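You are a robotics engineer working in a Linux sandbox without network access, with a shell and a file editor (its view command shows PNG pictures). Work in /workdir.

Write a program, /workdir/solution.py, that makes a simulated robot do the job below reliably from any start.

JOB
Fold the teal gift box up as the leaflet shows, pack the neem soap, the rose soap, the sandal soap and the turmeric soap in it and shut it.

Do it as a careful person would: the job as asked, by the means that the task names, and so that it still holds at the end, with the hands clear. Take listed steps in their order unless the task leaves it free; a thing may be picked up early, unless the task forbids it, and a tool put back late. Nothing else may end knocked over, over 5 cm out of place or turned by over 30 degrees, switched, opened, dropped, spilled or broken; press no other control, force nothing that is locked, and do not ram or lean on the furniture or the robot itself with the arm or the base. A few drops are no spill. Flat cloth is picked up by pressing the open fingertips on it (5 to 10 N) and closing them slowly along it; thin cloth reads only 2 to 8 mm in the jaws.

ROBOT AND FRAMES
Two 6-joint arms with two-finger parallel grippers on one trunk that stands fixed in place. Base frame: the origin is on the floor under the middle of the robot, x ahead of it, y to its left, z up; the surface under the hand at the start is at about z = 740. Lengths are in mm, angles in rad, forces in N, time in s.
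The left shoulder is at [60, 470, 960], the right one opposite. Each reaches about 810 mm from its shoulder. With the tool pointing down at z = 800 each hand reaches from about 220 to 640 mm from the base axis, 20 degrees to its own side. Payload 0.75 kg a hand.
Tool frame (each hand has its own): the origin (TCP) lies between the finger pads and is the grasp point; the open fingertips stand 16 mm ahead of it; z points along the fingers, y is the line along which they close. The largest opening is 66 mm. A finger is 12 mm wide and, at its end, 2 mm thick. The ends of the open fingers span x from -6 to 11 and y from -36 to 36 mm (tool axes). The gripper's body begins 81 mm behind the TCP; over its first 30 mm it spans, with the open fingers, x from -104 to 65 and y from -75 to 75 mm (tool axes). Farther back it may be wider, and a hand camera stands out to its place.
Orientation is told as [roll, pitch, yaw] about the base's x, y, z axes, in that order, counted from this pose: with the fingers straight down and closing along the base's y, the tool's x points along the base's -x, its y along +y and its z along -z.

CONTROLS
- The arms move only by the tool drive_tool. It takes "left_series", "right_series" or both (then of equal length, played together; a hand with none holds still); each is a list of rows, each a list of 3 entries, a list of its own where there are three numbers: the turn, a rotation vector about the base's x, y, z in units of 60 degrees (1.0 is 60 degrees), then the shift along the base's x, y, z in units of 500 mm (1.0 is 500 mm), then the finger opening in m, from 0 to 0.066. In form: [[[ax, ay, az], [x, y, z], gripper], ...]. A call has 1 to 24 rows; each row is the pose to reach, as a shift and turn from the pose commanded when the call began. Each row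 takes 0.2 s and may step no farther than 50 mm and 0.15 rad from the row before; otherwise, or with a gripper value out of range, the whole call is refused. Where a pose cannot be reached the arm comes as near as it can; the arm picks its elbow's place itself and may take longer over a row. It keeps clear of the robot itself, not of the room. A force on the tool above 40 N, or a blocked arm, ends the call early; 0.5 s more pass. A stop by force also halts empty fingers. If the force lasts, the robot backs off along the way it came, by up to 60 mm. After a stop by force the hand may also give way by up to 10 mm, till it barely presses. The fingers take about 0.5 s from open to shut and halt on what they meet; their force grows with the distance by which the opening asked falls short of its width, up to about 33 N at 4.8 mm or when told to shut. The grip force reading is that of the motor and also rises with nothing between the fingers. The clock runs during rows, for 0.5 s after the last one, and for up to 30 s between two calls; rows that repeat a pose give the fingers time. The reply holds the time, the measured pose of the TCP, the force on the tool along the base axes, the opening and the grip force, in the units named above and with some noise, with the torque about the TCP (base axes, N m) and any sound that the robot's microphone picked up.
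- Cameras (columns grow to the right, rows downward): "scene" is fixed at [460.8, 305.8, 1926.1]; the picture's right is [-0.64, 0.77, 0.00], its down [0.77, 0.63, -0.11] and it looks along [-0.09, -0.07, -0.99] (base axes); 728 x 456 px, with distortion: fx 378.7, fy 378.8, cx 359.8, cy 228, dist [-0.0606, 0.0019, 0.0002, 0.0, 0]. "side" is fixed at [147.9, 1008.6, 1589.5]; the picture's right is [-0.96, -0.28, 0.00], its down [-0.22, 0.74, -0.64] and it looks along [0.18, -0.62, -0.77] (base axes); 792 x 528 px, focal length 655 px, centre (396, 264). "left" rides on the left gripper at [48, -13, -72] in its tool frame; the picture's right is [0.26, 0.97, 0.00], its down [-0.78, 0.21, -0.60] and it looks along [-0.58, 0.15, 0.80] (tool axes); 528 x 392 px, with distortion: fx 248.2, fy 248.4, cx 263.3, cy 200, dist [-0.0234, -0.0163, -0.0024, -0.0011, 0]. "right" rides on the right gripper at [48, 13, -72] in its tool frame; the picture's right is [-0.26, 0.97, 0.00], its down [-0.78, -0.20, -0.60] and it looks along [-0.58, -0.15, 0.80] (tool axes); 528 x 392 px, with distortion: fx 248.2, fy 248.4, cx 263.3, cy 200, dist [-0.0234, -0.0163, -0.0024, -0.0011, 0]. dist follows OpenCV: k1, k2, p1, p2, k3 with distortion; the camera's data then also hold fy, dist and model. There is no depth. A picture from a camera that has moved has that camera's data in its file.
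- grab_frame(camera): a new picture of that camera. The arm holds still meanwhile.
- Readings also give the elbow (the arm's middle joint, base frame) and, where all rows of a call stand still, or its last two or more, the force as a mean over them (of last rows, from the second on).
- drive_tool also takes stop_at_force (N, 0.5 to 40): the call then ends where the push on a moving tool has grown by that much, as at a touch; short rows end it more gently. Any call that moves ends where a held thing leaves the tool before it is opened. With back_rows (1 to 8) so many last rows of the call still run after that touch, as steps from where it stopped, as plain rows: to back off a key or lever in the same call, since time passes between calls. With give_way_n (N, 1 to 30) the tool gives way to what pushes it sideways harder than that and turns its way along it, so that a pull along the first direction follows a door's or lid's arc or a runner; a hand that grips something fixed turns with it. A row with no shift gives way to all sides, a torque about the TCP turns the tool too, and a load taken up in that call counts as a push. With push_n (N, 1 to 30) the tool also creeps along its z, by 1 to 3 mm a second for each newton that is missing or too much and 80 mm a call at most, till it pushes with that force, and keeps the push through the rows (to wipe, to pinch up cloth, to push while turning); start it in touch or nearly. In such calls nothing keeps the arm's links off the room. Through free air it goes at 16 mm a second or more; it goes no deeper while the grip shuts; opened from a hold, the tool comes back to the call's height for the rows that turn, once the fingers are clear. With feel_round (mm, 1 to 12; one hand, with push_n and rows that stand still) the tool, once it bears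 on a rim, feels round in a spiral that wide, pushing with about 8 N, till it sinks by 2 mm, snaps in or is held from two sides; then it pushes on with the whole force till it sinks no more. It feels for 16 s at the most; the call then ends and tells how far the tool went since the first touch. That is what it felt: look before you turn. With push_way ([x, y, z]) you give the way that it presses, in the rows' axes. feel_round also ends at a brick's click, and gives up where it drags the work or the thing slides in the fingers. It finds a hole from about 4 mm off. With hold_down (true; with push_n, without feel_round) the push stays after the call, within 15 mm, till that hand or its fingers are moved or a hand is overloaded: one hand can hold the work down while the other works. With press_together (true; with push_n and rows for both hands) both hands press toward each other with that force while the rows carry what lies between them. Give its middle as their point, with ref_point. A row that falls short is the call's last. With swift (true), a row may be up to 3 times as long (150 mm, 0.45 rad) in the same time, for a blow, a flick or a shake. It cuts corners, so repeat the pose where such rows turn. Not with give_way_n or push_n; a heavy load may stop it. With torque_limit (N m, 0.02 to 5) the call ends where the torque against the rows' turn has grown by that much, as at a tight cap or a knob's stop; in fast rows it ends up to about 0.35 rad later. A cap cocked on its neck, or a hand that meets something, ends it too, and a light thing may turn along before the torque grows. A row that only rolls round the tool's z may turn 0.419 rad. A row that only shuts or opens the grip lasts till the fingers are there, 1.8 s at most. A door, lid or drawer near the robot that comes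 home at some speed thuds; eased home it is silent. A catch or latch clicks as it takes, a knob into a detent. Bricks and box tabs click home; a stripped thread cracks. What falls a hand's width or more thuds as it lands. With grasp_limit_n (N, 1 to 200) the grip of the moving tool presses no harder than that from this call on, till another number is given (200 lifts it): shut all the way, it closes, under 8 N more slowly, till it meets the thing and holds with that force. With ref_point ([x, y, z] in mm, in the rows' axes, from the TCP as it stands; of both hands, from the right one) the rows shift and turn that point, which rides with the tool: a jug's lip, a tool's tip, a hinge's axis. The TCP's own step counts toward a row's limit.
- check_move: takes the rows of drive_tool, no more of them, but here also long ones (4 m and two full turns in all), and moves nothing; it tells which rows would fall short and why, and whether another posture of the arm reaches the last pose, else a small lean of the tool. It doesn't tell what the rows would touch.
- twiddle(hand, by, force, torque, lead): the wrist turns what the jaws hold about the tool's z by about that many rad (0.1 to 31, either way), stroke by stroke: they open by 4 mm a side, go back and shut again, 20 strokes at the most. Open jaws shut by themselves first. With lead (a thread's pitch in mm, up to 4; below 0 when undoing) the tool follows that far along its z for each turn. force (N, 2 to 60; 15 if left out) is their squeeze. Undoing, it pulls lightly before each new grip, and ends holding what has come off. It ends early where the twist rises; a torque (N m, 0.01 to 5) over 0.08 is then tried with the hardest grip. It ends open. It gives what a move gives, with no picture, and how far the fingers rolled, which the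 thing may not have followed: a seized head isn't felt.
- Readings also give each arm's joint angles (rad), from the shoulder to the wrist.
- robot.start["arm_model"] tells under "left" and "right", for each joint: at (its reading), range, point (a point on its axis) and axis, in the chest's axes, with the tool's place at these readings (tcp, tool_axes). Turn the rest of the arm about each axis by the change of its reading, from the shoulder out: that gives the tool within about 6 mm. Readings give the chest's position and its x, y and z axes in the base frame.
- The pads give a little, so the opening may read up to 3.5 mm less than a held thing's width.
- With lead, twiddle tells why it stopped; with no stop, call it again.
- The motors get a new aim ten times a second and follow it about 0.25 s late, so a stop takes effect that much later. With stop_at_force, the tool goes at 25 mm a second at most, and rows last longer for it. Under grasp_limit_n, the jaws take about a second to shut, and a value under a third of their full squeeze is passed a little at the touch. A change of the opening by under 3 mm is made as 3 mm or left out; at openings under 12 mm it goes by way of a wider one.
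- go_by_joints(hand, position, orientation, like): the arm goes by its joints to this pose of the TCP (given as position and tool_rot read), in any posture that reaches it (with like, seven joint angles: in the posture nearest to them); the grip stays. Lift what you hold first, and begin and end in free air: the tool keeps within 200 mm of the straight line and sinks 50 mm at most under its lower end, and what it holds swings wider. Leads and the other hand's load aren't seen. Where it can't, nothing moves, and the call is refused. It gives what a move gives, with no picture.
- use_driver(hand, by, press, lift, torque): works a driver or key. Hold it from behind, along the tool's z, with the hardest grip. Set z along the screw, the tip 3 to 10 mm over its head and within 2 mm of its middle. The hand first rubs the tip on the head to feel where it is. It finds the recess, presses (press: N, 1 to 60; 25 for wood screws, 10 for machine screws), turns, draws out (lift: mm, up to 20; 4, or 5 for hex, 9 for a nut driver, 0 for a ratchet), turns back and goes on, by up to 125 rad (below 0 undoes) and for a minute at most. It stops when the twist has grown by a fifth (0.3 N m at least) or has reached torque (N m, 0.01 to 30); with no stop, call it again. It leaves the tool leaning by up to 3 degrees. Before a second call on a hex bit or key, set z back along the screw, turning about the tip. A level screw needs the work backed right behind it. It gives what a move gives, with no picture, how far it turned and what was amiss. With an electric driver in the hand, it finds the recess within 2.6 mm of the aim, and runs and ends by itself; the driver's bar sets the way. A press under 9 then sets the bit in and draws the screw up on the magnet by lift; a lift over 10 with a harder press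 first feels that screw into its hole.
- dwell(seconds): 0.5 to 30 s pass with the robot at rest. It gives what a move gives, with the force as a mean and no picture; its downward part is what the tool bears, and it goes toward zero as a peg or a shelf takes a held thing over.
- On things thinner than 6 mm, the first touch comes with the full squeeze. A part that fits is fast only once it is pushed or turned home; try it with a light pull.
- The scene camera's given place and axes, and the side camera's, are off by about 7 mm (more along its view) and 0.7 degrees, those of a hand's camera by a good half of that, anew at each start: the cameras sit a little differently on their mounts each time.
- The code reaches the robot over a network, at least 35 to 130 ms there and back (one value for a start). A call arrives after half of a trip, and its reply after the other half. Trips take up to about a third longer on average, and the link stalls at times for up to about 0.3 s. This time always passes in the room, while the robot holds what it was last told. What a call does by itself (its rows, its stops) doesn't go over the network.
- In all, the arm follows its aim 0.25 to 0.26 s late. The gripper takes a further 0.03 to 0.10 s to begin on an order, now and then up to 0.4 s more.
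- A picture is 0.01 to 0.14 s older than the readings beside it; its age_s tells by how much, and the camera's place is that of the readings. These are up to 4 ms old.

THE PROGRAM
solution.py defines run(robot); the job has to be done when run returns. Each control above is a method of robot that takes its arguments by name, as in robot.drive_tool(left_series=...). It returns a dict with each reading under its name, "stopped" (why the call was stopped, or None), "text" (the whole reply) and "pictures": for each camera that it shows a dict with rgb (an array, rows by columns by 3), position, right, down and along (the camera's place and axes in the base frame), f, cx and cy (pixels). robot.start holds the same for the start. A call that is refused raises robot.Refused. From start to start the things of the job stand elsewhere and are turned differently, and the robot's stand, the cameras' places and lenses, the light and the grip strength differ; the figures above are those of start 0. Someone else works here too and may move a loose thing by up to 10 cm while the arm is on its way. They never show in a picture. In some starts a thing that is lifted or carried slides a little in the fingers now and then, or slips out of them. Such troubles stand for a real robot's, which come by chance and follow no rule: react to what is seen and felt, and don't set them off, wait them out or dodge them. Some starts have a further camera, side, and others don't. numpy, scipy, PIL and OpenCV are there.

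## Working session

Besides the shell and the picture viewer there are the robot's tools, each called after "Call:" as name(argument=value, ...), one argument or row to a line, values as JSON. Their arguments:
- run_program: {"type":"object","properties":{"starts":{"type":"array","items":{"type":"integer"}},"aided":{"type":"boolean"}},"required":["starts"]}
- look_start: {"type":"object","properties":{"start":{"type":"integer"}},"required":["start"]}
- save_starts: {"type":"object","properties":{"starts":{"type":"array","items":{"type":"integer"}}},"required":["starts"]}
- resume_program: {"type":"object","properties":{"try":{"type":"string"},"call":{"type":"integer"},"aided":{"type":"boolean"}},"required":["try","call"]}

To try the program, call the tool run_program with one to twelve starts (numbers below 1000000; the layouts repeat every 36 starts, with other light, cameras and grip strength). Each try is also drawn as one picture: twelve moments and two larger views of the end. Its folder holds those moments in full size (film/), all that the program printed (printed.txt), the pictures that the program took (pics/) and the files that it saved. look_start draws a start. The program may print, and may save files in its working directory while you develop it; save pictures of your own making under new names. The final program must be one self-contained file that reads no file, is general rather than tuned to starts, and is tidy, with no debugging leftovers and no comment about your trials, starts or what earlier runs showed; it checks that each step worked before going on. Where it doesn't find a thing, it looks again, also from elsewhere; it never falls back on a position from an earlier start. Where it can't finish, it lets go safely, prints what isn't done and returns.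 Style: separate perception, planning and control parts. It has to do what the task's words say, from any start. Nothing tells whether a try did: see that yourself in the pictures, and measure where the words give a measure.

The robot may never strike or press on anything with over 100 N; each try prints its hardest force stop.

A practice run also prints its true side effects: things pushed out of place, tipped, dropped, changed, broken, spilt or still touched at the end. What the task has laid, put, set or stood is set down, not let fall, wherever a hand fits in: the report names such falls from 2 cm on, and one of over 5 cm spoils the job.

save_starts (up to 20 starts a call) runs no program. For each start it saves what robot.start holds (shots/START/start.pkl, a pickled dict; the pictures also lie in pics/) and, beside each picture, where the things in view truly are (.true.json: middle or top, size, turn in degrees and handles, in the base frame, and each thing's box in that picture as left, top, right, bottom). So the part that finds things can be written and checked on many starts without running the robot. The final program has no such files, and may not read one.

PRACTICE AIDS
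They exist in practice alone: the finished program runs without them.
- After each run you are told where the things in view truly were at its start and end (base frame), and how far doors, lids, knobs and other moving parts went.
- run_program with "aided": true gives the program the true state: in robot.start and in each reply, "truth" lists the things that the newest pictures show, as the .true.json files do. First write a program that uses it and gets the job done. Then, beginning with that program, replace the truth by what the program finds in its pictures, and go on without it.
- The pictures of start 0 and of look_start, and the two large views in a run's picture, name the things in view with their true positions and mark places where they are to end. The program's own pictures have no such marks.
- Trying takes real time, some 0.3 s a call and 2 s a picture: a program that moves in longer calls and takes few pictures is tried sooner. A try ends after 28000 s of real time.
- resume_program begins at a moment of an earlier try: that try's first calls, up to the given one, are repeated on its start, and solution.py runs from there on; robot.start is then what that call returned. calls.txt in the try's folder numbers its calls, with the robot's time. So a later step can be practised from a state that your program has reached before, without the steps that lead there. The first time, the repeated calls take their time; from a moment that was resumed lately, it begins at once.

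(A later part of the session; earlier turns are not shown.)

```bash
cd /workdir; cat src/f_job.py
```

```text
# ======================================================================================
# The job
# ======================================================================================

EARS = {'right': ('right front ear', 'left front ear'), 'left': ('right back ear', 'left back ear')}
OTHER = {'left': 'right', 'right': 'left'}
# Poses of the box that suit the stages of the work.
FOR_BLANK, FOR_RIGHT_SIDE, FOR_FRONT, FOR_SOAPS = vec(345, 40, 0), vec(355, -25, 25), vec(345, -30, 95), vec(335, -10, 85)
FOR_RIGHT_WING, FOR_LEFT_WING, FOR_LID = vec(340, -10, 112), vec(345, -5, 72), vec(330, 30, 90)
ROLLED = {'front wall': 86, 'wall top': 72, 'inner wall': 105}
LOCKED = {'front wall': 90, 'wall top': 90, 'inner wall': 89}
SPRUNG = [{'front wall': 46, 'wall top': 60, 'inner wall': angle} for angle in (5, 25, 45)]
SHUT = {'back wall': 88, 'lid': 92, 'flap': 90, 'left wing': 90, 'right wing': 90}
LID_DOWN = 168
AJAR = [{**SHUT, 'lid': 69, 'flap': 58}, {'back wall': 50, 'lid': 50, 'flap': 58, 'left wing': 55}]


class Bench:
    """What all steps of the job share: looking, keeping the arms out of each other's way, and moving things about."""

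    def __init__(self, robot):
        self.link, self.eyes = Link(robot), Eyes(robot)
        self.arms, self.box = self.link.arms, self.eyes.box
        self.watching = {}   # the arms that are out of the way, and the point that each one looks at
        self.pictures = self.planner = self.tray = None

    # ---- The arms

    def take(self, side, alone=True):
        """The arm for a move; the other one gets out of its way."""
        if alone and OTHER[side] not in self.watching:
            self.park(OTHER[side])
        self.watching.pop(side, None)
        return self.arms[side]

    def park(self, *sides):
        target = self.box.middle()
        for side in sides:
            if side not in self.watching or np.linalg.norm(self.watching[side] - target) > 70:
                self.arms[side].get_to(watching_way(*PARKING[side], target), 170)
                self.watching[side] = target

    def attempt(self, move, *arguments):
        """Makes a move; where that is broken off, the hands let go and draw back."""
        try:
            move(*arguments)
            return True
        except Blocked:
            self.free_hands()
            return False

    def free_hands(self):
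        """The hands let go; one that holds the box down stays till the other is out of the way."""
        for side in sorted(self.arms.keys() - self.watching.keys(), key=lambda side: self.arms[side].state.push.any()):
            arm = self.arms[side]
            if arm.state.push.any():
                with suppress(Blocked):
                    self.park(OTHER[side])
                with suppress(Blocked):
                    arm.rock_off()
            for distance in (60, 30, 10):
                with suppress(Blocked):
                    arm.relax()
                    arm.let_go(min(WIDEST, arm.width() + 14), distance)
                    break

    def placed(self, ways):
        return [way.placed(self.box.pose) for way in ways]

    def hover(self, arm, way, height):
        """Brings a hand over a way, and sees that the box is still where it was."""
        arm.travel(way.placed(self.box.pose), height)
        if not self.eyes.box_is_in_place(self.eyes.shoot('scene')):
            raise Blocked('the box has been moved')

    def grip(self, arm, way, force, gap=30):
        self.hover(arm, way.opened(gap).backed(APPROACH), 70)
        arm.reach(way.opened(gap).placed(self.box.pose))
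        arm.pinch(force)
        if not CARD / 2 < arm.width() < 2 * CARD:
            raise Blocked('the card is not between the fingers')

    def hold(self, option):
        arm = self.take(option.side, alone=False)
        self.hover(arm, option.ways[0], 80)
        arm.press_flat(option.ways[0].placed(self.box.pose))
        return arm

    # ---- Looking

    def look(self, *guesses):
        """Finds the box anew, with the hands that hold nothing out of the way; from other places where that fails."""
        free = [side for side, arm in self.arms.items() if not arm.state.push.any()]
        self.park(*free)
        self.pictures = self.eyes.shoot('scene', *free)
        for x, y, height in LOOKOUTS:
            if self.eyes.locate(self.pictures, guesses or [{}]):
                return
            self.free_hands()
            self.pictures = self.pictures_from({side: [watching_way(x, sign(side) * y, height, self.box.middle())]
                                                for side in self.arms})
        raise Unfinished('the box is not to be seen')

    def as_before(self, *names):
        return {name: self.box.angles[name] for name in names}

    def pictures_from(self, views):
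        """Pictures of each hand from its ways, and then of all cameras with the arms out of the way."""
        pictures = []
        for side, ways in views.items():
            for way in ways:
                self.take(side).get_to(way, way.p[2] - TABLE - TIP[2])
                self.link.wait(0.5)
                pictures += self.eyes.shoot(side)
        self.park(*self.arms)
        self.link.wait(0.5)
        return pictures + self.eyes.shoot(*CAMERAS)

    def calibrate(self, views):
        for attempt in range(3):
            self.pictures = self.pictures_from(views)
            if self.eyes.calibrate(self.pictures[-len(CAMERAS):], search=attempt or not views) and self.eyes.calibrate(self.pictures):
                for side, arm in self.arms.items():
                    arm.flaws = self.eyes.flaws(side)
                return
        raise Unfinished('the flat blank is not to be seen')

    def look_for_tray(self):
        for x, y, height in LOOKOUTS:
            self.tray, clearness = find_tray(self.eyes.views(self.pictures))
            if clearness > 0.2:
                return
            self.pictures = self.pictures_from({'right': [watching_way(x, -y, height, vec(500, -300))]})
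        raise Unfinished('the tray is not to be seen')

    # ---- Moving the box and the tray

    def ready(self, steps, usual, angles=(), also_clear_of=()):
        """An option for each of the steps; the box is moved first where that is needed."""
        trays = [self.tray, *also_clear_of]
        for ease, room in ((0.09, 4), (0.06, 0), (0.04, 0), (0.04, 0), (0.02, -5)):
            shape = {**self.box.angles, **dict(angles)}
            chosen = [self.planner.choose(options, self.box.pose, ease) for options in steps]
            if None not in chosen and self.planner.clearance(self.box.pose, shape, trays)[0] > room:
                return chosen
            by_side = max(self.box.angles['left side'], self.box.angles['right side']) > 55
            goal = self.planner.box_place(steps, shape, trays, usual if by_side else self.box.pose, turnable=by_side)
            if np.linalg.norm((goal - self.box.pose) * (1, 1, 3)) > 7:
                self.attempt(self.carry if by_side else self.slide, goal)
                self.look()
        raise Unfinished('the box cannot be brought within reach')

    def slide(self, goal):
        """Drags the flat blank under a pressing finger."""
        options = [Option(side, [holding_way(u, v, 0, flip, 7)], None)
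                   for side in SHOULDER for flip in FLIPS for u, v in ((40, 0), (40, 50), (40, -50))]
        option = max(options, key=lambda option: min(0.15, self.planner.comfort(option, [self.box.pose, goal]).min()))
        self.take(option.side)
        arm = self.hold(option)
        arm.follow([option.ways[0].placed(goal)], step=12)
        self.box.pose = goal
        arm.lift()

    def carry(self, goal):
        """Moves the box over the table by one of its sides."""
        option, path = self.planner.carrying(self.box, goal, [self.tray])
        arm = self.take(option.side)
        self.grip(arm, option.ways[0], 25)
        arm.follow([option.ways[0].placed(pose) for pose in path], step=15, spin=0.07)
        self.box.pose = path[-1]
        arm.let_go()

    def move_tray(self, goal, sideways_first=False):
        for _ in range(4):
            if np.linalg.norm((goal - self.tray)[:2]) < 18:
                return
            self.attempt(self.slide_tray, [vec(self.tray[0], *goal[1:])] * sideways_first + [goal])
            self.look()
            self.look_for_tray()
        raise Unfinished('the tray cannot be moved')

    def slide_tray(self, stops):
        """Drags the tray under a finger that presses on its floor, between the soaps."""
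        soaps = [find_soap(self.eyes.views(self.pictures), name, TRAY_FLOOR) for name in SOAP_HUES]
        offset = free_spot(self.tray, [pose for pose, clearness in soaps if clearness.max() > SOAP_SEEN])
        yaw = np.degrees(np.arctan2(*(self.tray[:2] - SHOULDER['right'][:2])[::-1]))
        ways = [tray_way(pose + offset, yaw) for a, b in zip([self.tray, *stops], stops) for pose in np.linspace(a, b, 6)]
        arm = self.take('right')
        arm.travel(ways[0], 70)
        arm.press_flat(ways[0])
        arm.follow(ways[1:], step=12)
        arm.lift()


class Job(Bench):
    """The steps of the job."""

    def __init__(self, robot):
        super().__init__(robot)
        self.home = None
        self.steps = [('clearing the work place', self.get_ready), ('folding the sides up', self.fold_sides),
                      ('folding the ears in', self.fold_ears), ('locking the front wall', self.fold_front),
                      ('folding the wings and the flap', self.fold_lid_edges), ('packing the soaps', self.pack_soaps),
                      ('shutting the lid', self.shut_lid), ('putting the tray back', self.tidy_up)]

    def do(self, step):
        """Does a step, and takes it up again where an arm is held up between its moves."""
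        for again in range(3):
            if again and self.planner:
                self.attempt(self.look, self.as_before(*self.eyes.worked))
            if self.attempt(step):
                return
        raise Unfinished('an arm is blocked')

    # ---- Getting ready

    def get_ready(self):
        self.calibrate({})
        self.calibrate({'right': [watching_way(x, y, height, self.box.middle())
                                  for x, y, height in ((400, -220, 200), (480, -110, 150), (290, -60, 150))]})
        self.planner = Planner(Room(self.eyes.views(self.pictures)[-len(CAMERAS)]))
        self.look_for_tray()
        self.home = self.tray.copy() if self.home is None else self.home
        flat, usual = self.box.angles, vec(*FOR_BLANK[:2], self.box.pose[2])
        sides_up = {**flat, 'left side': 90, 'right side': 90}
        boxes = [(usual, flat), (FOR_RIGHT_SIDE, flat)] + [(pose, sides_up) for pose in np.linspace(FOR_RIGHT_SIDE, FOR_FRONT, 6)]
        self.move_tray(self.planner.tray_place(self.tray, boxes, 35, 690), sideways_first=True)
        goal = self.planner.box_place([lever_options('left side', 'left')], flat, [self.tray], usual, turnable=False)
        for _ in range(3):
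            if np.linalg.norm((goal - self.box.pose)[:2]) > 30:
                self.attempt(self.slide, vec(*goal[:2], self.box.pose[2]))
                self.look()
        self.calibrate({side: calibrating_ways(side) for side in self.arms})

    # ---- Panels that lie flat

    def angle(self, name):
        return self.box.angles[name] + (self.box.angles['wall top'] if name == 'inner wall' else 0)

    def fold(self, name, side, usual, least, beyond):
        """Creases a panel beyond upright, till it stands at the least angle by itself."""
        crease = 'wall top' if name == 'inner wall' else name
        for stroke in range(14):
            if self.angle(name) >= least:
                return
            lever = self.ready([lever_options(name, side)], usual, {name: 90})[0].choice
            arm, angle = self.take(side), self.angle(name)
            if angle < 11:
                self.attempt(self.prise, arm, lever, angle, (-2.4, -2.9, -2.0)[stroke % 3], lever.pull + stroke // 2 % 4)
            else:
                least -= 4 * (angle > 0.85 * least)   # a further stroke would gain little
                self.attempt(self.bend, arm, lever, angle, beyond)
            ears = [ear for ear in CREASES if PANELS[ear].parent == name]
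            self.look(self.as_before(crease, *ears))
        raise Unfinished(f'the {name} does not stay up')

    def land(self, arm, way):
        self.hover(arm, way, 65)
        arm.press_flat(way.placed(self.box.pose))

    def leave(self, arm, lever, behind, tilt):
        """Frees the panel while the heel still holds the card; rocks the heel off it, for it may have dug in; and rises."""
        arm.state = arm.state._replace(gap=arm.width())
        arm.follow(self.placed([lever.way(behind, tilt, WIDEST, press=9)]), jaw=8)
        arm.follow(self.placed([lever.way(behind, share * tilt, WIDEST, height)
                                for share, height in ((1, 0), (0.75, 0), (0.5, 0), (0.5, 3), (0.5, 25), (0.3, 60))]), step=20)

    def prise(self, arm, lever, angle, tilt, pull):
        """Pinches a flat panel lightly between heel and edge, the toe on the table, and tips it up."""
        behind, tilt = lever.close, tilt * (angle < 4)
        span = lever.depth + behind
        self.land(arm, lever.way(behind, 0, span + 4))
        arm.follow(self.placed([lever.way(behind, tilt, span + 4)] * 2 + [lever.way(behind, tilt, span).opened(span - 10)] * 4),
                   grasp_limit_n=lever.squeeze)
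        if arm.width() < span - 8.5:   # the toe has slipped over the edge
            return self.leave(arm, lever, behind, 0)
        arm.follow(self.placed(lever.prising(behind, tilt, arm.width(), pull)))
        self.link.wait(4)
        self.leave(arm, lever, behind, 47)

    def bend(self, arm, lever, angle, goal):
        behind = min(0.78 * lever.depth, WIDEST - 5 - lever.depth * cos(angle))
        self.land(arm, lever.way(behind, 0, WIDEST - 1))
        for ways, force in zip(lever.bending(behind, angle, goal), (7, 12, 16)):
            arm.follow(self.placed(ways), jaw=4, grasp_limit_n=force)
            if arm.width() > arm.state.gap + 4:   # the panel's edge has jammed on the toe
                break
        self.link.wait(6)
        self.leave(arm, lever, behind, lever.TILT)

    def fold_sides(self):
        self.fold('left side', 'left', self.box.pose, 85, 153)
        self.fold('right side', 'right', FOR_RIGHT_SIDE, 85, 153)

    def fold_lid_edges(self):
        self.fold('right wing', 'left', FOR_RIGHT_WING, 84, 157)
        self.fold('left wing', 'left', FOR_LEFT_WING, 40, 88)
        self.fold('flap', 'left', FOR_LEFT_WING, 40, 88)

    # ---- The ears

    def fold_ears(self):
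        holds = {'right': holding_options('left', 185, 20, 9), 'left': holding_options('right', -145, -25, 9)}
        for _ in range(8):
            todo = {side: [name for name in names if self.box.angles[name] < 74] for side, names in EARS.items()}
            steps = {side: [holds[side]] + [ear_options(name, self.box.angles, side) for name in names]
                     for side, names in todo.items() if names}
            if not steps:
                return
            side = next(iter(steps))
            hold, *options = self.ready(sum(steps.values(), []), FOR_FRONT)
            if not self.attempt(self.turn_ears, hold, dict(zip(todo[side], options))):
                self.look(self.as_before(*todo[side]))
        raise Unfinished('the ears do not stay in')

    def turn_ears(self, hold, options):
        self.take(hold.side)
        holder = self.hold(hold)
        for name, option in options.items():
            arm, start = self.take(option.side, alone=False), self.box.angles[name]
            there, back = (ear_ways(name, self.box.angles, option.choice, np.linspace(a, b, int(abs(b - a) / 8) + 2), upright)
                           for a, b, upright in ((start, 152, False), (152, 92, True)))
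            self.grip(arm, there[0], 14, 38)
            arm.follow(self.placed(there[1:]), spin=0.145)
            self.link.wait(3)
            arm.follow(self.placed(back[1:]), spin=0.145)
            arm.let_go()
            self.look({name: 86, **self.as_before(PANELS[name].parent)})
        holder.lift()

    # ---- The front wall

    def front_is_locked(self):
        return self.box.angles['front wall'] > 77 and self.angle('inner wall') > 145

    def fold_front(self):
        self.fold('inner wall', 'right', FOR_FRONT, 52, 115)
        for again in range(6):
            hold, raising, rolling, seating = self.ready([
                holding_options('left', 48, 45, 16),
                [Option('right', with_approach(wall_raising_ways(self.box.angles, flip)[0][::4]), flip) for flip in FLIPS],
                [Option('right', Roller(flip).keys(), Roller(flip)) for flip in FLIPS],
                [Option('right', [seating_way(flip)], None) for flip in FLIPS]], FOR_FRONT)
            if again or self.box.angles['front wall'] < 72:
                self.attempt(self.roll_front, hold, raising.choice, rolling.choice)
                self.look(ROLLED, *SPRUNG, self.as_before(*LOCKED))
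            for _ in range(3):
                if self.box.angles['front wall'] < 72:
                    break
                self.attempt(self.lock_front, rolling.choice, seating.ways[0])
                self.look(LOCKED, *SPRUNG)
                if self.front_is_locked() and self.link.clicks >= (1 if again else 2):
                    return
        raise Unfinished('the inner wall does not lock')

    def roll_front(self, hold, flip, roller):
        """Stands the front wall up and rolls the inner wall over it, till its tabs stand on the base."""
        self.take(hold.side)
        holder = self.hold(hold)
        for _ in range(3):
            if self.box.angles['front wall'] < 16:
                self.raise_wall(self.take('right', alone=False), flip)
        arm, wall = self.take('right', alone=False), self.box.angles['front wall']
        self.hover(arm, roller.behind_wall(wall), 100)
        arm.reach(roller.behind_wall(wall).placed(self.box.pose))
        arm.follow(self.placed(roller.standing(wall)), step=10)
        arm.follow(self.placed(roller.tucking()), jaw=3, step=4, spin=0.06, grasp_limit_n=200)
        arm.follow(self.placed([roller.astride(24, 3, -10)._replace(push=-6 * UP)]), step=3)
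        arm.relax()
        arm.follow([arm.aim().shifted(turn(UP, self.box.pose[2]) @ X * -4).opened(0)] * 3)
        arm.relax()
        arm.let_go(max(30, arm.width() + 14), 80)
        self.park('right')
        holder.rock_off()
        holder.lift()

    def raise_wall(self, arm, flip):
        up, back = wall_raising_ways(self.box.angles, flip)
        self.grip(arm, up[0], 20)
        arm.follow(self.placed(up[1:]))
        self.link.wait(2)
        arm.follow(self.placed(back))
        arm.let_go(32)
        self.look({'front wall': 21}, {'front wall': 10})

    def lock_front(self, roller, seating):
        """Squeezes both walls together, slides the fingers down them till the tabs click in, and presses them home."""
        arm, astride = self.take('right'), roller.way(-10, 12, 0, 26)
        self.hover(arm, astride, 75)
        arm.reach(astride.placed(self.box.pose))
        arm.pinch(200)
        arm.relax()
        down = arm.aim()._replace(gap=0, push=-15 * UP)
        arm.follow([down])
        arm.follow([down] * 3, grasp_limit_n=8)
        arm.relax()
        arm.let_go(26, 70)
        arm.travel(seating.placed(self.box.pose), 70)
        arm.press(seating.placed(self.box.pose))
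        arm.lift(40)

    # ---- The soaps

    def pack_soaps(self):
        places = [[Option('right', [soap_way(vec(u, v + off, CARD), 90, flip, 44)], flip) for flip in FLIPS]
                  for u, v, off in SOAP_PLACES]
        self.look_for_tray()
        goal = self.planner.tray_place(self.tray, [(FOR_SOAPS, self.box.angles)], 25, 490)
        self.ready(places, FOR_SOAPS, also_clear_of=[goal])
        self.move_tray(goal)
        for _ in range(3):
            for name, options, spot in zip(SOAP_HUES, places, SOAP_PLACES):
                self.pack(name, options, spot)
            if all(is_packed(self.look_for_soap(name), self.box.pose) for name in SOAP_HUES):
                return
        raise Unfinished('the soaps do not stay in the box')

    def pack(self, name, options, spot):
        """Takes a soap to its place from wherever it lies; in the end, anywhere in the box will do."""
        for tries in range(6):
            soap = self.look_for_soap(name)
            if is_packed(soap, self.box.pose) and (tries > 2 or is_in_its_place(soap, self.box.pose, spot)):
                return
            self.attempt(self.carry_soap, name, soap, self.ready([options], FOR_SOAPS)[0].ways[0], spot[2])
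            self.look()
        raise Unfinished(f'the {name} is not in the box')

    def look_for_soap(self, name):
        for x, y, height in LOOKOUTS:
            pose, clearness = find_soap(self.eyes.views(self.pictures), name, TRAY_FLOOR)
            if clearness.max() > SOAP_SEEN:
                return pose
            self.pictures = self.pictures_from({'right': [watching_way(x, -y, height, target) for target in (self.tray, self.box.pose)]})
        raise Unfinished(f'the {name} is not to be seen')

    def carry_soap(self, name, soap, down, off):
        arm, along = self.take('right'), off * np.sign(down.R[1, 0])
        gap = 47 if is_packed(soap, self.box.pose) else 56
        arm.travel(picking_way(soap, along, gap), 110)
        closer, clearness = find_soap(self.eyes.views(self.eyes.shoot('scene', 'right')), name, TRAY_FLOOR)
        if clearness.max() < SOAP_SEEN or np.linalg.norm((closer - soap)[:2]) > 15:
            raise Blocked('the soap has been moved')
        arm.reach(picking_way(closer, along, gap).shifted(UP * 35), tries=1)
        arm.reach(picking_way(closer, along, gap))
        arm.pinch(14)
        down = down.placed(self.box.pose).opened(0)
        for move in (lambda: arm.travel(down, 74), lambda: arm.reach(down.shifted(UP * 25)), lambda: arm.follow([down], step=10)):
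            if arm.width() < 15:
                raise Blocked('the soap is not in the fingers')
            move()
        arm.follow([down.opened(45)] * 2 + [down.opened(45).backed(60)])

    # ---- The lid

    def lid_angle(self):
        """The lid's angle to the table: 180 when it is shut."""
        return self.box.angles['back wall'] + self.box.angles['lid']

    def shut_lid(self):
        for _ in range(7):
            is_down = self.lid_angle() > LID_DOWN
            if is_down:
                self.attempt(self.press_lid)
            elif self.lid_angle() > 140:
                self.attempt(self.tuck_again)
            else:
                front, raising, _ = self.ready([
                    [Option('right', [front_holding_way()] + flap_reaching_ways() + flap_tucking_ways()[::5], None)],
                    [Option('left', with_approach(lid_raising_ways(self.box.angles, flip)[0][::5]), flip) for flip in FLIPS],
                    [Option('left', lid_lowering_ways(30, 1)[::3] + backing_ways(), None)]], FOR_LID)
                self.attempt(self.close_lid, front.ways[0], raising.choice)
            self.look(SHUT, *AJAR, self.as_before(*SHUT))
            if is_down and self.lid_angle() > LID_DOWN:
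                return
        raise Unfinished('the lid does not stay shut')

    def close_lid(self, front, flip):
        right = self.take('right')
        self.hover(right, front, 80)
        right.press(front.placed(self.box.pose))
        if self.box.angles['back wall'] < 20:
            self.raise_lid(self.take('left', alone=False), flip)
        left = self.take('left', alone=False)
        ways = self.placed(lid_lowering_ways(self.box.angles['back wall'], self.box.angles['lid']))
        left.travel(ways[0], 190)
        left.reach(ways[0])
        left.follow(ways[1:], step=12)
        right.follow(self.placed(flap_reaching_ways()))
        self.tuck_flap(left, right)

    def raise_lid(self, arm, flip):
        up, back = lid_raising_ways(self.box.angles, flip)
        self.grip(arm, up[0], 20)
        arm.follow(self.placed(up[1:]), step=20)
        self.link.wait(3)
        arm.follow(self.placed(back), step=20)
        arm.let_go(40)
        self.look({'back wall': 28, **self.as_before('lid', 'flap')})

    def tuck_flap(self, left, right):
        """The right hand has taken the springy lid over; the left one backs the box while the flap goes in."""
        self.box.pose[:2] = place(self.box.pose, -6 * X)[:2]   # the backing fingers push the box a little
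        left.follow(self.placed(backing_ways()[:-1]))
        left.follow(self.placed(backing_ways()[-1:]), step=4)
        right.follow(self.placed(flap_tucking_ways()), step=8)
        self.link.wait(5)
        right.lift(100)
        left.follow([left.aim().backed(100)])

    def tuck_again(self):
        """For a lid that stands ajar with its wings in."""
        right = self.take('right')
        self.hover(right, flap_reaching_ways()[2], 160)
        right.follow(self.placed(flap_reaching_ways()[2:]))
        left = self.take('left', alone=False)
        left.travel(backing_ways()[0].placed(self.box.pose), 150)
        self.tuck_flap(left, right)

    def press_lid(self):
        right = self.take('right')
        self.hover(right, lid_pressing_way(), 100)
        right.press(lid_pressing_way().placed(self.box.pose))
        self.link.wait(3)
        right.lift()

    # ---- Tidying up

    def tidy_up(self):
        self.look_for_tray()
        for _ in range(3):
            poses = np.c_[place(self.box.pose, np.arange(0, 260, 10)[:, None] * X)[:, :2], np.full(26, self.box.pose[2])]
            clear = self.planner.clearance(poses, self.box.angles, np.linspace(self.tray, self.home, 5))
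            if clear[0] > 8:
                break
            self.attempt(self.push_box, poses[np.argmax(np.minimum(clear, 20))])
            self.look()
        self.move_tray(self.home)
        if self.lid_angle() < LID_DOWN - 4:
            raise Unfinished('the lid has come open')

    def push_box(self, goal):
        options = [Option('right', [box_pushing_way(flip)], None) for flip in FLIPS]
        way = max(options, key=lambda option: self.planner.comfort(option, [self.box.pose, goal]).min()).ways[0]
        arm = self.take('right')
        self.hover(arm, way.shifted(X * -15), 70)
        arm.reach(way.shifted(X * -15).placed(self.box.pose))
        arm.follow([way.placed(goal)], step=10)
        self.box.pose = goal
        arm.follow([arm.aim().backed(APPROACH)])
```

```bash
cd /workdir; cat src/d_plan.py
```

```text
# ======================================================================================
# Planning: the hands' ways in the frame of the box, and where box and tray should lie
# ======================================================================================

class Lever:
    """Folds a panel that lies on the table with one hand: one finger (the heel) presses the card
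    behind the crease, and the hand tips over it while the other (the toe) pushes the panel."""
    PRESS, TILT = 16.0, 45.0

    def __init__(self, name, along, flip):
        panel = PANELS[name]
        self.outward, self.flip = panel.outward, flip
        self.axis = np.cross(panel.outward, UP)
        setback = 6.5 if name == 'inner wall' else 0.0   # it bends at the far side of the wall's top
        self.hinge = panel.hinge * (1, 1, 0) + self.axis * along - panel.outward * setback
        self.depth = depth(name) + setback
        self.close, self.squeeze, self.pull = (9.0, 7, 1.5) if setback else (12.0, 9, 4.0)

    def way(self, behind, tilt, gap, height=None, press=PRESS):
        """The heel so far behind the crease: pressing, or at a height over the card."""
        R = turn(self.axis, tilt) @ axes(-UP, self.flip * self.outward)
        heel = self.hinge - self.outward * (behind + TIP_THICKNESS) + UP * (CARD + (-0.5 if height is None else height))
        return tips_at(heel, R, gap, -self.flip * (gap / 2 + TIP_THICKNESS), -UP * press * (height is None))

    def keys(self):
        return [self.way(self.close, tilt, gap) for tilt, gap in ((0, WIDEST), (25, 60), (47, 50))] + [self.way(38, self.TILT, 10)]

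    def gap(self, behind, tilt, angle):
        """The opening at which the toe has the panel at an angle."""
        e, ahead = behind + TIP_THICKNESS, angle - tilt
        on_edge = (e * cos(tilt) + self.depth * cos(ahead) + CARD / 2 * sin(ahead) - TIP_THICKNESS
                   - 0.098 * (self.depth * sin(ahead) - e * sin(tilt)))
        if ahead <= 70:
            return on_edge
        return max(on_edge, (e * sin(angle) + CARD / 2 * (1 - cos(angle))) / sin(ahead) - TIP_THICKNESS)

    def carried_to(self, behind, tilt, start, share=1.0):
        """The panel's angle where its edge stays on one spot of the toe."""
        height = self.depth * sin(start) + share * (behind + TIP_THICKNESS) * sin(tilt)
        return tilt + np.degrees(np.arcsin(min(height / self.depth, sin(75))))

    def prising(self, behind, first_tilt, width, pull):
        """Lifts the edge of a flat panel, which is squeezed between the fingers at this width.
        The arm pulls towards the heel, so that the squeeze goes to the toe rather than into the table."""
        actual = width - self.depth + 1
        ways = [self.way(behind, tilt, width + self.gap(actual, tilt, self.carried_to(actual, tilt, 0)) - self.gap(actual, 0, 0))
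                for tilt in np.r_[first_tilt + vec(0.7, 1.7, 3), np.linspace(5, 47, 15)]]
        return [way._replace(gap=width - 7, push=way.push - pull * self.outward) for way in ways]

    def bending(self, behind, start, goal):
        """Takes a panel whose edge is off the table as far towards the goal as one stroke can.
        The hand tips; then, where the toe has got behind the panel, the jaws shut, in two parts."""
        goal = min(goal, 88 + self.TILT + np.degrees(np.arcsin(behind * cos(self.TILT) / self.depth)))
        parts = [[(tilt, min(self.carried_to(behind, tilt, start - 2, 0.85), goal))
                  for tilt in np.linspace(0, self.TILT, 10)]]
        reached = parts[0][-1][1]
        if self.TILT + 40 < reached < goal:
            shutting = [(self.TILT, angle) for angle in np.linspace(reached, goal, 9)[1:]]
            parts += [shutting[:2], shutting[2:]]
        return [[self.way(behind, tilt, self.gap(behind, tilt, angle), press=press) for tilt, angle in part]
                for part, press in zip(parts, (self.PRESS, 13, 10))]


def grip_on(name, angles, u, v, approach, flip, gap=0.0):
    """The way that pinches a panel at (u, v), the fingers pointing along approach, as in the flat blank."""
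    R, t = panel_frames(angles)[name]
    return tips_at(R @ vec(u, v, CARD / 2) + t, R @ axes(approach, flip * UP), gap)


APPROACH = 40.0


def with_approach(ways):
    return [ways[0].backed(APPROACH), *ways]


def sign(name):
    return 1 if name.startswith('left') else -1


def stood_up(angle):
    """The angle that a leaning side takes between fingers that are kept as upright as its lean allows."""
    return min(88, angle + 12)


def ear_ways(name, angles, flip, stops, upright=False):
    """Turns an ear, and on the way stands its side upright."""
    s, panel = sign(name), PANELS[name]
    u = panel.hinge[0] + panel.outward[0] * 37
    sides = np.linspace(88 if upright else stood_up(angles[panel.parent]), 88, len(stops))
    return [grip_on(name, {**angles, name: stop, panel.parent: side}, u, s * 126, -s * Y, flip) for stop, side in zip(stops, sides)]


def holding_way(u, v, lean, flip, force):
    """Shut fingers press the card down, the hand leaning so far towards the lid."""
    return tips_at(vec(u, v, CARD - 0.5), axes(vec(-sin(lean), 0, -cos(lean)), flip * X), 0, push=-force * UP, lowest=True)


def wall_raising_ways(angles, flip):
    """Lifts the front wall by the inner wall, which stands on it, and eases it half way back."""
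    start, top = angles['front wall'], 52.0

    def way(wall, hand):
        bent = {**angles, 'front wall': wall, 'inner wall': angles['inner wall'] + hand - (wall - start)}
        return grip_on('inner wall', bent, -144.7, 0, X, flip)

    hand = min(0.6 * (top - start), 115 - start - angles['wall top'] - angles['inner wall'])
    return ([way(start + (top - start) * t, hand * t) for t in np.linspace(0, 1, 9)],
            [way(wall, hand) for wall in np.linspace(top, 0.58 * top, 5)[1:]])


class Roller:
    """Open jaws astride the front wall: the outer finger stands it up, the inner one tucks the inner wall in."""
    TILT = 38.0

    def __init__(self, flip):
        self.flip = flip

    def way(self, inward, height, tilt, gap):
        """The outer fingertip so far inward of the front wall's crease, and so high."""
        R = axes(vec(sin(tilt), 0, -cos(tilt)), -self.flip * X)
        return tips_at(PANELS['front wall'].hinge + vec(inward, 0, height), R, gap, self.flip * gap / 2)

    def behind_wall(self, wall):
        return self.way(-49 * cos(wall) - max(7, 52 * cos(wall + 55)) - 10, max(4, 40 * sin(wall) - 10), 12, WIDEST)

    def standing(self, wall):
        arc = [self.way(-40 * cos(a) - 1.4, 40 * sin(a) - 1.4 * cos(a), 25, WIDEST) for a in np.linspace(wall + 8, 90, 8)]
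        return ([self.way(6 - 56 * cos(wall), max(4, 40 * sin(wall) - 10), 12, WIDEST)] + arc
                + [self.way(1, 40, 25, WIDEST), self.way(1, 40, self.TILT, WIDEST)])

    def astride(self, inward, height, tilt):
        """The inner fingertip at a place, and the outer finger on the upright front wall."""
        gap = (inward + 1) / cos(tilt) if tilt > 0 else (inward + 1) * cos(tilt) - (48.7 - height) * sin(tilt)
        return self.way(inward - gap * cos(tilt), height - gap * sin(tilt), tilt, gap)

    def tucking(self):
        """The inner fingertip goes round the inner wall's crease."""
        ways = []
        for angle in (-35, -15, 0, 15, 30, 45, 58, 68):
            inward, height = 7.5 + 39 * cos(angle), 48.5 - 39 * sin(angle)
            ways.append(self.astride(inward, height, max(-10, np.degrees(np.arctan2(height - 40, inward)))))
        return ways

    def keys(self):
        return [self.behind_wall(18), self.way(1, 40, self.TILT, WIDEST), self.way(1, 14, 0, 8)]


def seating_way(flip):
    """The fingertips on top of the front wall."""
    return tips_at(vec(-60, 0, 52.5), axes(-UP, flip * Y), 20, push=-18 * UP)


# Where the soaps go (u, v), and how far off their middle they are held so that the fingers miss the ears.
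SOAP_PLACES = [(-16, 41, 0), (-16, -41, 0), (34, 41, -15), (34, -41, 15)]
SOAP_GRIP_DEPTH = 12.0


def soap_way(point, yaw, flip, gap):
    """Fingers down across a soap whose underside's middle is at the point, its length along yaw."""
    return tips_at(point + UP * (SOAP[2] - SOAP_GRIP_DEPTH), axes(-UP, flip * turn(UP, yaw) @ Y), gap)


def picking_way(soap, along, gap):
    """The right hand's grip on a soap, so far off its middle along the tool's x."""
    ways = [soap_way(vec(*soap[:2], TABLE + TRAY_FLOOR), soap[2], flip, gap) for flip in FLIPS]
    way = min(ways, key=lambda way: abs(inverse('right', way.p, way.R)[5]))
    return way.shifted(way.R[:, 0] * along)


def is_packed(soap, box_pose):
    """Whether a soap lies in the box and leaves room for the wings and the flap."""
    return outside(place(soap, rectangle(*SOAP[:2])), np.r_[place(box_pose, 6 * X)[:2], box_pose[2]], vec(118, 186)).max() < 0


def is_in_its_place(soap, box_pose, spot):
    """Whether a soap leaves room for the others."""
    middle = place(box_pose, vec(*spot[:2], 0))
    return outside(place(soap, rectangle(*SOAP[:2])), np.r_[middle[:2], box_pose[2]], vec(64, 96)).max() < 0


def lid_raising_ways(angles, flip):
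    """Lifts lid and back wall by the flap, and eases them back."""
    flap = angles['flap']
    start, top, rest = vec(angles['back wall'], angles['lid'], flap), vec(68, 6, flap - 16), vec(36, 1, flap - 4)
    ways = [grip_on('flap', {**angles, 'back wall': wall, 'lid': lid, 'flap': flap}, 254, 0, -X, flip)
            for wall, lid, flap in np.r_[np.linspace(start, top, 11), np.linspace(top, rest, 5)[1:]]]
    return ways[:11], ways[11:]


def front_holding_way():
    """Shut fingers press on top of the front wall, leaning away from the lid."""
    return tips_at(vec(-63, 0, 51), axes(unit(X - UP), -Y), 0, push=-10 * UP, lowest=True)


def outer_face(name, wall, lid, angle, u, v):
    """A point on the outside of the lid, a wing or the flap, and the normal there."""
    R, t = panel_frames({**dict.fromkeys(CREASES, 0.0), name: angle, 'back wall': wall, 'lid': lid})[name]
    return R @ vec(u, v, 0) + t, -R[:, 2]


def corner_lead(R, normal):
    """How far a fingertip's corner stands out towards a face, in the normal's direction."""
    return normal * TIP_WIDTH / 2 * abs(R[:, 0] @ normal)


def lid_pushing_way(wall, lid, wing=0.0, inward=40.0):
    """One finger pushes the lid (its side on the edge, later its tip on the face), the other tucks the left wing in."""
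    inner, normal = outer_face('lid', wall, lid, 0, 196, 60)
    outer, wing_normal = outer_face('left wing', wall, lid, wing, 196, 125)
    across, back = unit(outer - inner), vec(-sin(15), 0, -cos(15))
    R = axes(back - across * (back @ across), -across)
    inner, outer = inner + corner_lead(R, normal), outer + corner_lead(R, wing_normal)
    under_edge = X * 41.5 * sin(max(0, 96 - wall - lid))
    return tips_at((inner + outer) / 2 + under_edge - Y * inward, R, (outer - inner) @ across)


FLAP_PUSH = -60.0   # where along the flap it is pushed


def flap_pushing_way(lid, flap):
    """The jaws astride the flap's crease: one finger on the lid, the other on the flap."""
    on_lid = outer_face('lid', 90, lid, 0, 215, FLAP_PUSH)[0]
    on_flap = outer_face('flap', 90, lid, flap, 260, FLAP_PUSH)[0]
    across = unit(on_lid - on_flap)
    return tips_at((on_lid + on_flap) / 2, axes(np.cross(Y, across), across), np.linalg.norm(on_lid - on_flap))


def lid_lowering_ways(wall, lid):
    """Stands the back wall up, pushes the left wing in, and takes the wings down between the sides."""
    keys = [(wall, lid, 0, 55), (90, 24, 0, 0), (90, 24, 96, 0), (90, 61, 96, 0), (90, 61, 0, 0)]
    stops = [keys[0]] + [stop for a, b in zip(keys, keys[1:]) for stop in np.linspace(a, b, 8)[1:]]
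    ways = [lid_pushing_way(*stop) for stop in stops]
    return [ways[0].shifted(X * 38)] + ways


def backing_ways():
    """From the lid to behind the back wall, where open fingers keep it upright and the box from sliding."""
    R = axes(vec(-sin(48), 0, -cos(48)), -Y)
    behind = tips_at(PANELS['back wall'].hinge + vec(CARD / 2, FLAP_PUSH, 35) + corner_lead(R, X), R, 50)
    return [lid_pushing_way(90, 61, 0, 0).shifted(vec(80, 0, 20)), behind.shifted(vec(45, 0, 40)), behind.shifted(X * 16), behind]


def flap_reaching_ways():
    """From the top of the front wall to the flap's crease."""
    clear, on_flap = front_holding_way().shifted(UP * 3), flap_tucking_ways()[0]
    return [clear, clear.backed(90), on_flap.shifted(UP * 45), on_flap.shifted(UP * 20), on_flap]


def flap_tucking_ways():
    """Bends the flap in, takes it down behind the inner wall, leaves it there and presses the lid home."""
    keys = [(63, 50), (63, 110), (79, 108), (80, 40), (92, 10)]
    return [flap_pushing_way(*keys[0])] + [flap_pushing_way(*stop) for a, b in zip(keys, keys[1:])
                                           for stop in np.linspace(a, b, 6)[1:]]


def lid_pressing_way():
    """One finger on top of the front wall and the other on the lid, which it presses flush with that."""
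    return tips_at(vec(-49, 0, 52), axes(-UP, X), 26, push=-8 * UP)


def box_pushing_way(flip):
    """Open fingers against the front wall."""
    R = axes(vec(sin(35), 0, -cos(35)), flip * Y)
    return tips_at(vec(-68, 0, 28) - corner_lead(R, X), R, WIDEST)


def viewing_way(x, y, height, heading, lean):
    """The open hand at a place over the table, its camera looking along the heading."""
    ahead = turn(UP, heading) @ X
    return Way(vec(x, y, TABLE + height), axes(ahead * sin(lean) - UP * cos(lean), np.cross(UP, ahead)), WIDEST)


def watching_way(x, y, height, target):
    """The open hand at a place, its camera seeing the target through the gap between the fingers."""
    dx, dy = target[:2] - (x, y)
    slant = np.degrees(np.arctan2(np.hypot(dx, dy) + 48, height + 72))
    return viewing_way(x, y, height, np.degrees(np.arctan2(dy, dx)), np.clip(slant - 58, -22, 20))


def calibrating_ways(side):
    """Views of the blank in the middle of the table, from postures that tell the joints' errors apart."""
    s = sign(side)
    return [viewing_way(x, s * y, 150, s * heading, lean) for x, y, heading, lean in (
        (420, 160, -135, 25), (240, 160, -135, -25), (280, 80, -30, 25), (280, -40, 30, -25),
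        (460, 60, 30, 25), (480, 120, 120, -25))]


# Where the hands wait (x, y, height). The right arm stays low and stretched, for a drying rack hangs over it.
PARKING = {'left': (270, 400, 340), 'right': (470, -360, 260)}
LOOKOUTS = ((440, 220, 240), (330, 130, 220), (460, 100, 220))   # for the left hand; mirrored for the right


Option = namedtuple('Option', 'side ways choice farthest', defaults=[900.0])   # one manner of doing a step
FLIPS = (1, -1)   # the two ways round of a pair of fingers


def lever_options(name, side):
    reach = {'side': 35, 'wall': 15, 'wing': 12, 'flap': 40}[name[-4:]]
    levers = [Lever(name, along, flip) for along in (-reach, 0, reach) for flip in FLIPS]
    return [Option(side, lever.keys(), lever, 500) for lever in levers]


def ear_options(name, angles, side):
    stops = np.linspace(angles[name], 152, 6)
    return [Option(side, with_approach(ear_ways(name, angles, flip, stops)), flip) for flip in FLIPS]


def holding_options(side, u, lean, force):
    places = (0,) if 0 < u < 60 else (-30, 0, 30)
    return [Option(side, [holding_way(u, v, lean, flip, force)], None) for flip in FLIPS for v in places]


class Planner:
    """Judges steps by the joint travel and the room that they leave to spare, and finds places for them."""
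    AMPLE = 0.18

    def __init__(self, room):
        self.room = room

    def comfort(self, option, poses):
        poses = np.atleast_2d(poses)
        worst, roll = np.full(len(poses), 1.0), None
        for way in option.ways:
            p, R = place(poses, way.p), turn(UP, poses[:, 2]) @ way.R
            q = inverse(option.side, p, R)
            hand = p[:, None] + hand_points(max(way.gap, 30)) @ np.swapaxes(R, 1, 2)
            off_platform = np.maximum(hand[..., 0] - PLATFORM_FRONT, hand[..., 2] - PLATFORM_TOP)
            spare = [np.minimum(off_platform, self.room.off_stand(hand)).min(1) + 3,
                     option.farthest - np.linalg.norm((p - SHOULDER[option.side])[:, :2], axis=1)]
            if way.push.any():
                spare.append(self.room.on_table(p) - way.gap / 2)
            worst = np.minimum.reduce([worst, joint_margin(q), np.nan_to_num(q[:, 4] - 0.22), np.min(spare, 0) / 120])
            if roll is not None:   # the wrist cannot pass the end of its roll
                worst[np.abs(q[:, 5] - roll) > np.pi] = -1
            roll = q[:, 5]
        return worst

    def choose(self, options, pose, enough):
        """The easiest of the options with the box where it is, or None."""
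        ease = [self.comfort(option, pose)[0] for option in options]
        return options[int(np.argmax(ease))] if max(ease) >= enough else None

    def clearance(self, poses, angles, trays):
        """Of the box at these poses, from trays, leaflet, the robot's platform and the table's edges."""
        poses, edges = np.atleast_2d(poses), footprint(angles)
        points = place(poses, edges)
        high = points[:, edges[:, 2] > PLATFORM_UNDERSIDE - TABLE - 8, 0]
        spare = [self.room.off_stand(points).min(1) - 10, self.room.on_table(poses) - 50,
                 high.min(1, initial=999) - PLATFORM_FRONT]
        return np.min(spare + [outside(points, tray, TRAY).min(1) for tray in trays], 0)

    def box_place(self, steps, angles, trays, usual, turnable=True):
        """A pose near the usual one at which each step has an easy option, and nothing is in the way."""
        yaws = usual[2] + (np.arange(-40, 41, 5) if turnable else np.zeros(1))
        poses = block(np.arange(270, 461, 10), np.arange(-110, 331, 10), yaws)
        clear = self.clearance(poses, angles, trays)
        keep = clear >= min(12, clear.max())
        poses, clear = poses[keep], clear[keep]
        ease = np.min([np.max([self.comfort(option, poses) for option in options], 0) for options in steps], 0)
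        away = np.linalg.norm((poses - usual) * (1, 1, 3), axis=1)
        return poses[np.argmax(1500 * np.minimum(ease, self.AMPLE) + 3 * np.minimum(clear, 25) - away)]

    def carrying(self, box, goal, trays):
        """A grip on a standing wall, and the poses through which it takes the box towards the goal."""
        angles, grips = box.angles, []
        for flip in (1, -1):
            for wall in ('left side', 'right side'):
                if angles[wall] > 55:
                    held = {**angles, wall: stood_up(angles[wall])}
                    grips += [grip_on(wall, held, u, sign(wall) * 127.5, -sign(wall) * Y, flip) for u in (-32, 0, 32)]
        t = np.linspace(0, 1, 13)
        early, late = np.minimum(2 * t, 1), np.maximum(2 * t - 1, 0)
        paths = [box.pose + (goal - box.pose) * np.c_[shift, shift, spin]
                 for shift, spin in ((t, t), (early, t), (t, late), (t, early), (late, t))]
        path = max(paths, key=lambda poses: min(8, self.clearance(poses[1:], angles, trays).min()))
        options = [Option(side, [grip, grip.backed(APPROACH)], None) for side in SHOULDER for grip in grips]
        ease = np.array([np.minimum.accumulate(self.comfort(option, path)) for option in options])
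        for option, row in zip(options, ease):   # the wrist cannot pass the end of its roll on the way
            ways = [option.ways[0].placed(pose) for pose in path]
            roll = inverse(option.side, np.array([w.p for w in ways]), np.array([w.R for w in ways]))[:, 5]
            row[1:][np.cumsum(np.abs(np.diff(roll)) > 2) > 0] = -1
        count = int((ease.max(0) >= np.clip(ease[:, 1].max(), 0.015, 0.05)).sum())
        if count < 2:
            raise Blocked('no hand can move the box')
        return options[int(np.argmax(ease[:, count - 1]))], path[:count]

    def tray_place(self, tray, boxes, room, farthest):
        """A place near the tray's, within the right arm's reach, that leaves room for boxes (pose, angles)."""
        poses = block(np.arange(310, 721, 10), np.arange(-480, 0, 10), [tray[2]])
        poses = poses[(self.room.on_table(poses) >= 70) & (np.linalg.norm(poses[:, :2] - SHOULDER['right'][:2], axis=1) < farthest)]
        clear = outside(np.concatenate([place(pose, footprint(angles)) for pose, angles in boxes]), poses, TRAY).min(1)
        return poses[np.argmax(20 * np.minimum(clear, room) - np.linalg.norm(poses - tray, axis=1))]


def free_spot(tray, soaps):
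    """The offset from the tray's middle, as small as may be, at which a finger has room between the soaps."""
    offsets = block(np.arange(-60, 61, 3), np.arange(-60, 61, 3), [0])
    room = np.min([outside(offsets + tray, soap, SOAP) for soap in soaps] + [np.full(len(offsets), 25)], 0)
    return offsets[np.argmax(np.minimum(room, 14) * 8 + room - 0.3 * np.linalg.norm(offsets, axis=1))]


def tray_way(pose, yaw_of_hand):
    """Shut fingers press on the middle of the tray, leaning outwards as far as the reach demands."""
    outward = (vec(*pose[:2], 0) - SHOULDER['right']) * (1, 1, 0)
    lean = np.interp(np.linalg.norm(outward), (540, 690), (0, 36))
    R = axes(unit(outward) * sin(lean) - UP * cos(lean), turn(UP, yaw_of_hand) @ Y)
    return tips_at(vec(*pose[:2], TABLE + TRAY_FLOOR - 0.5), R, 0, push=-8 * UP, lowest=True)
```

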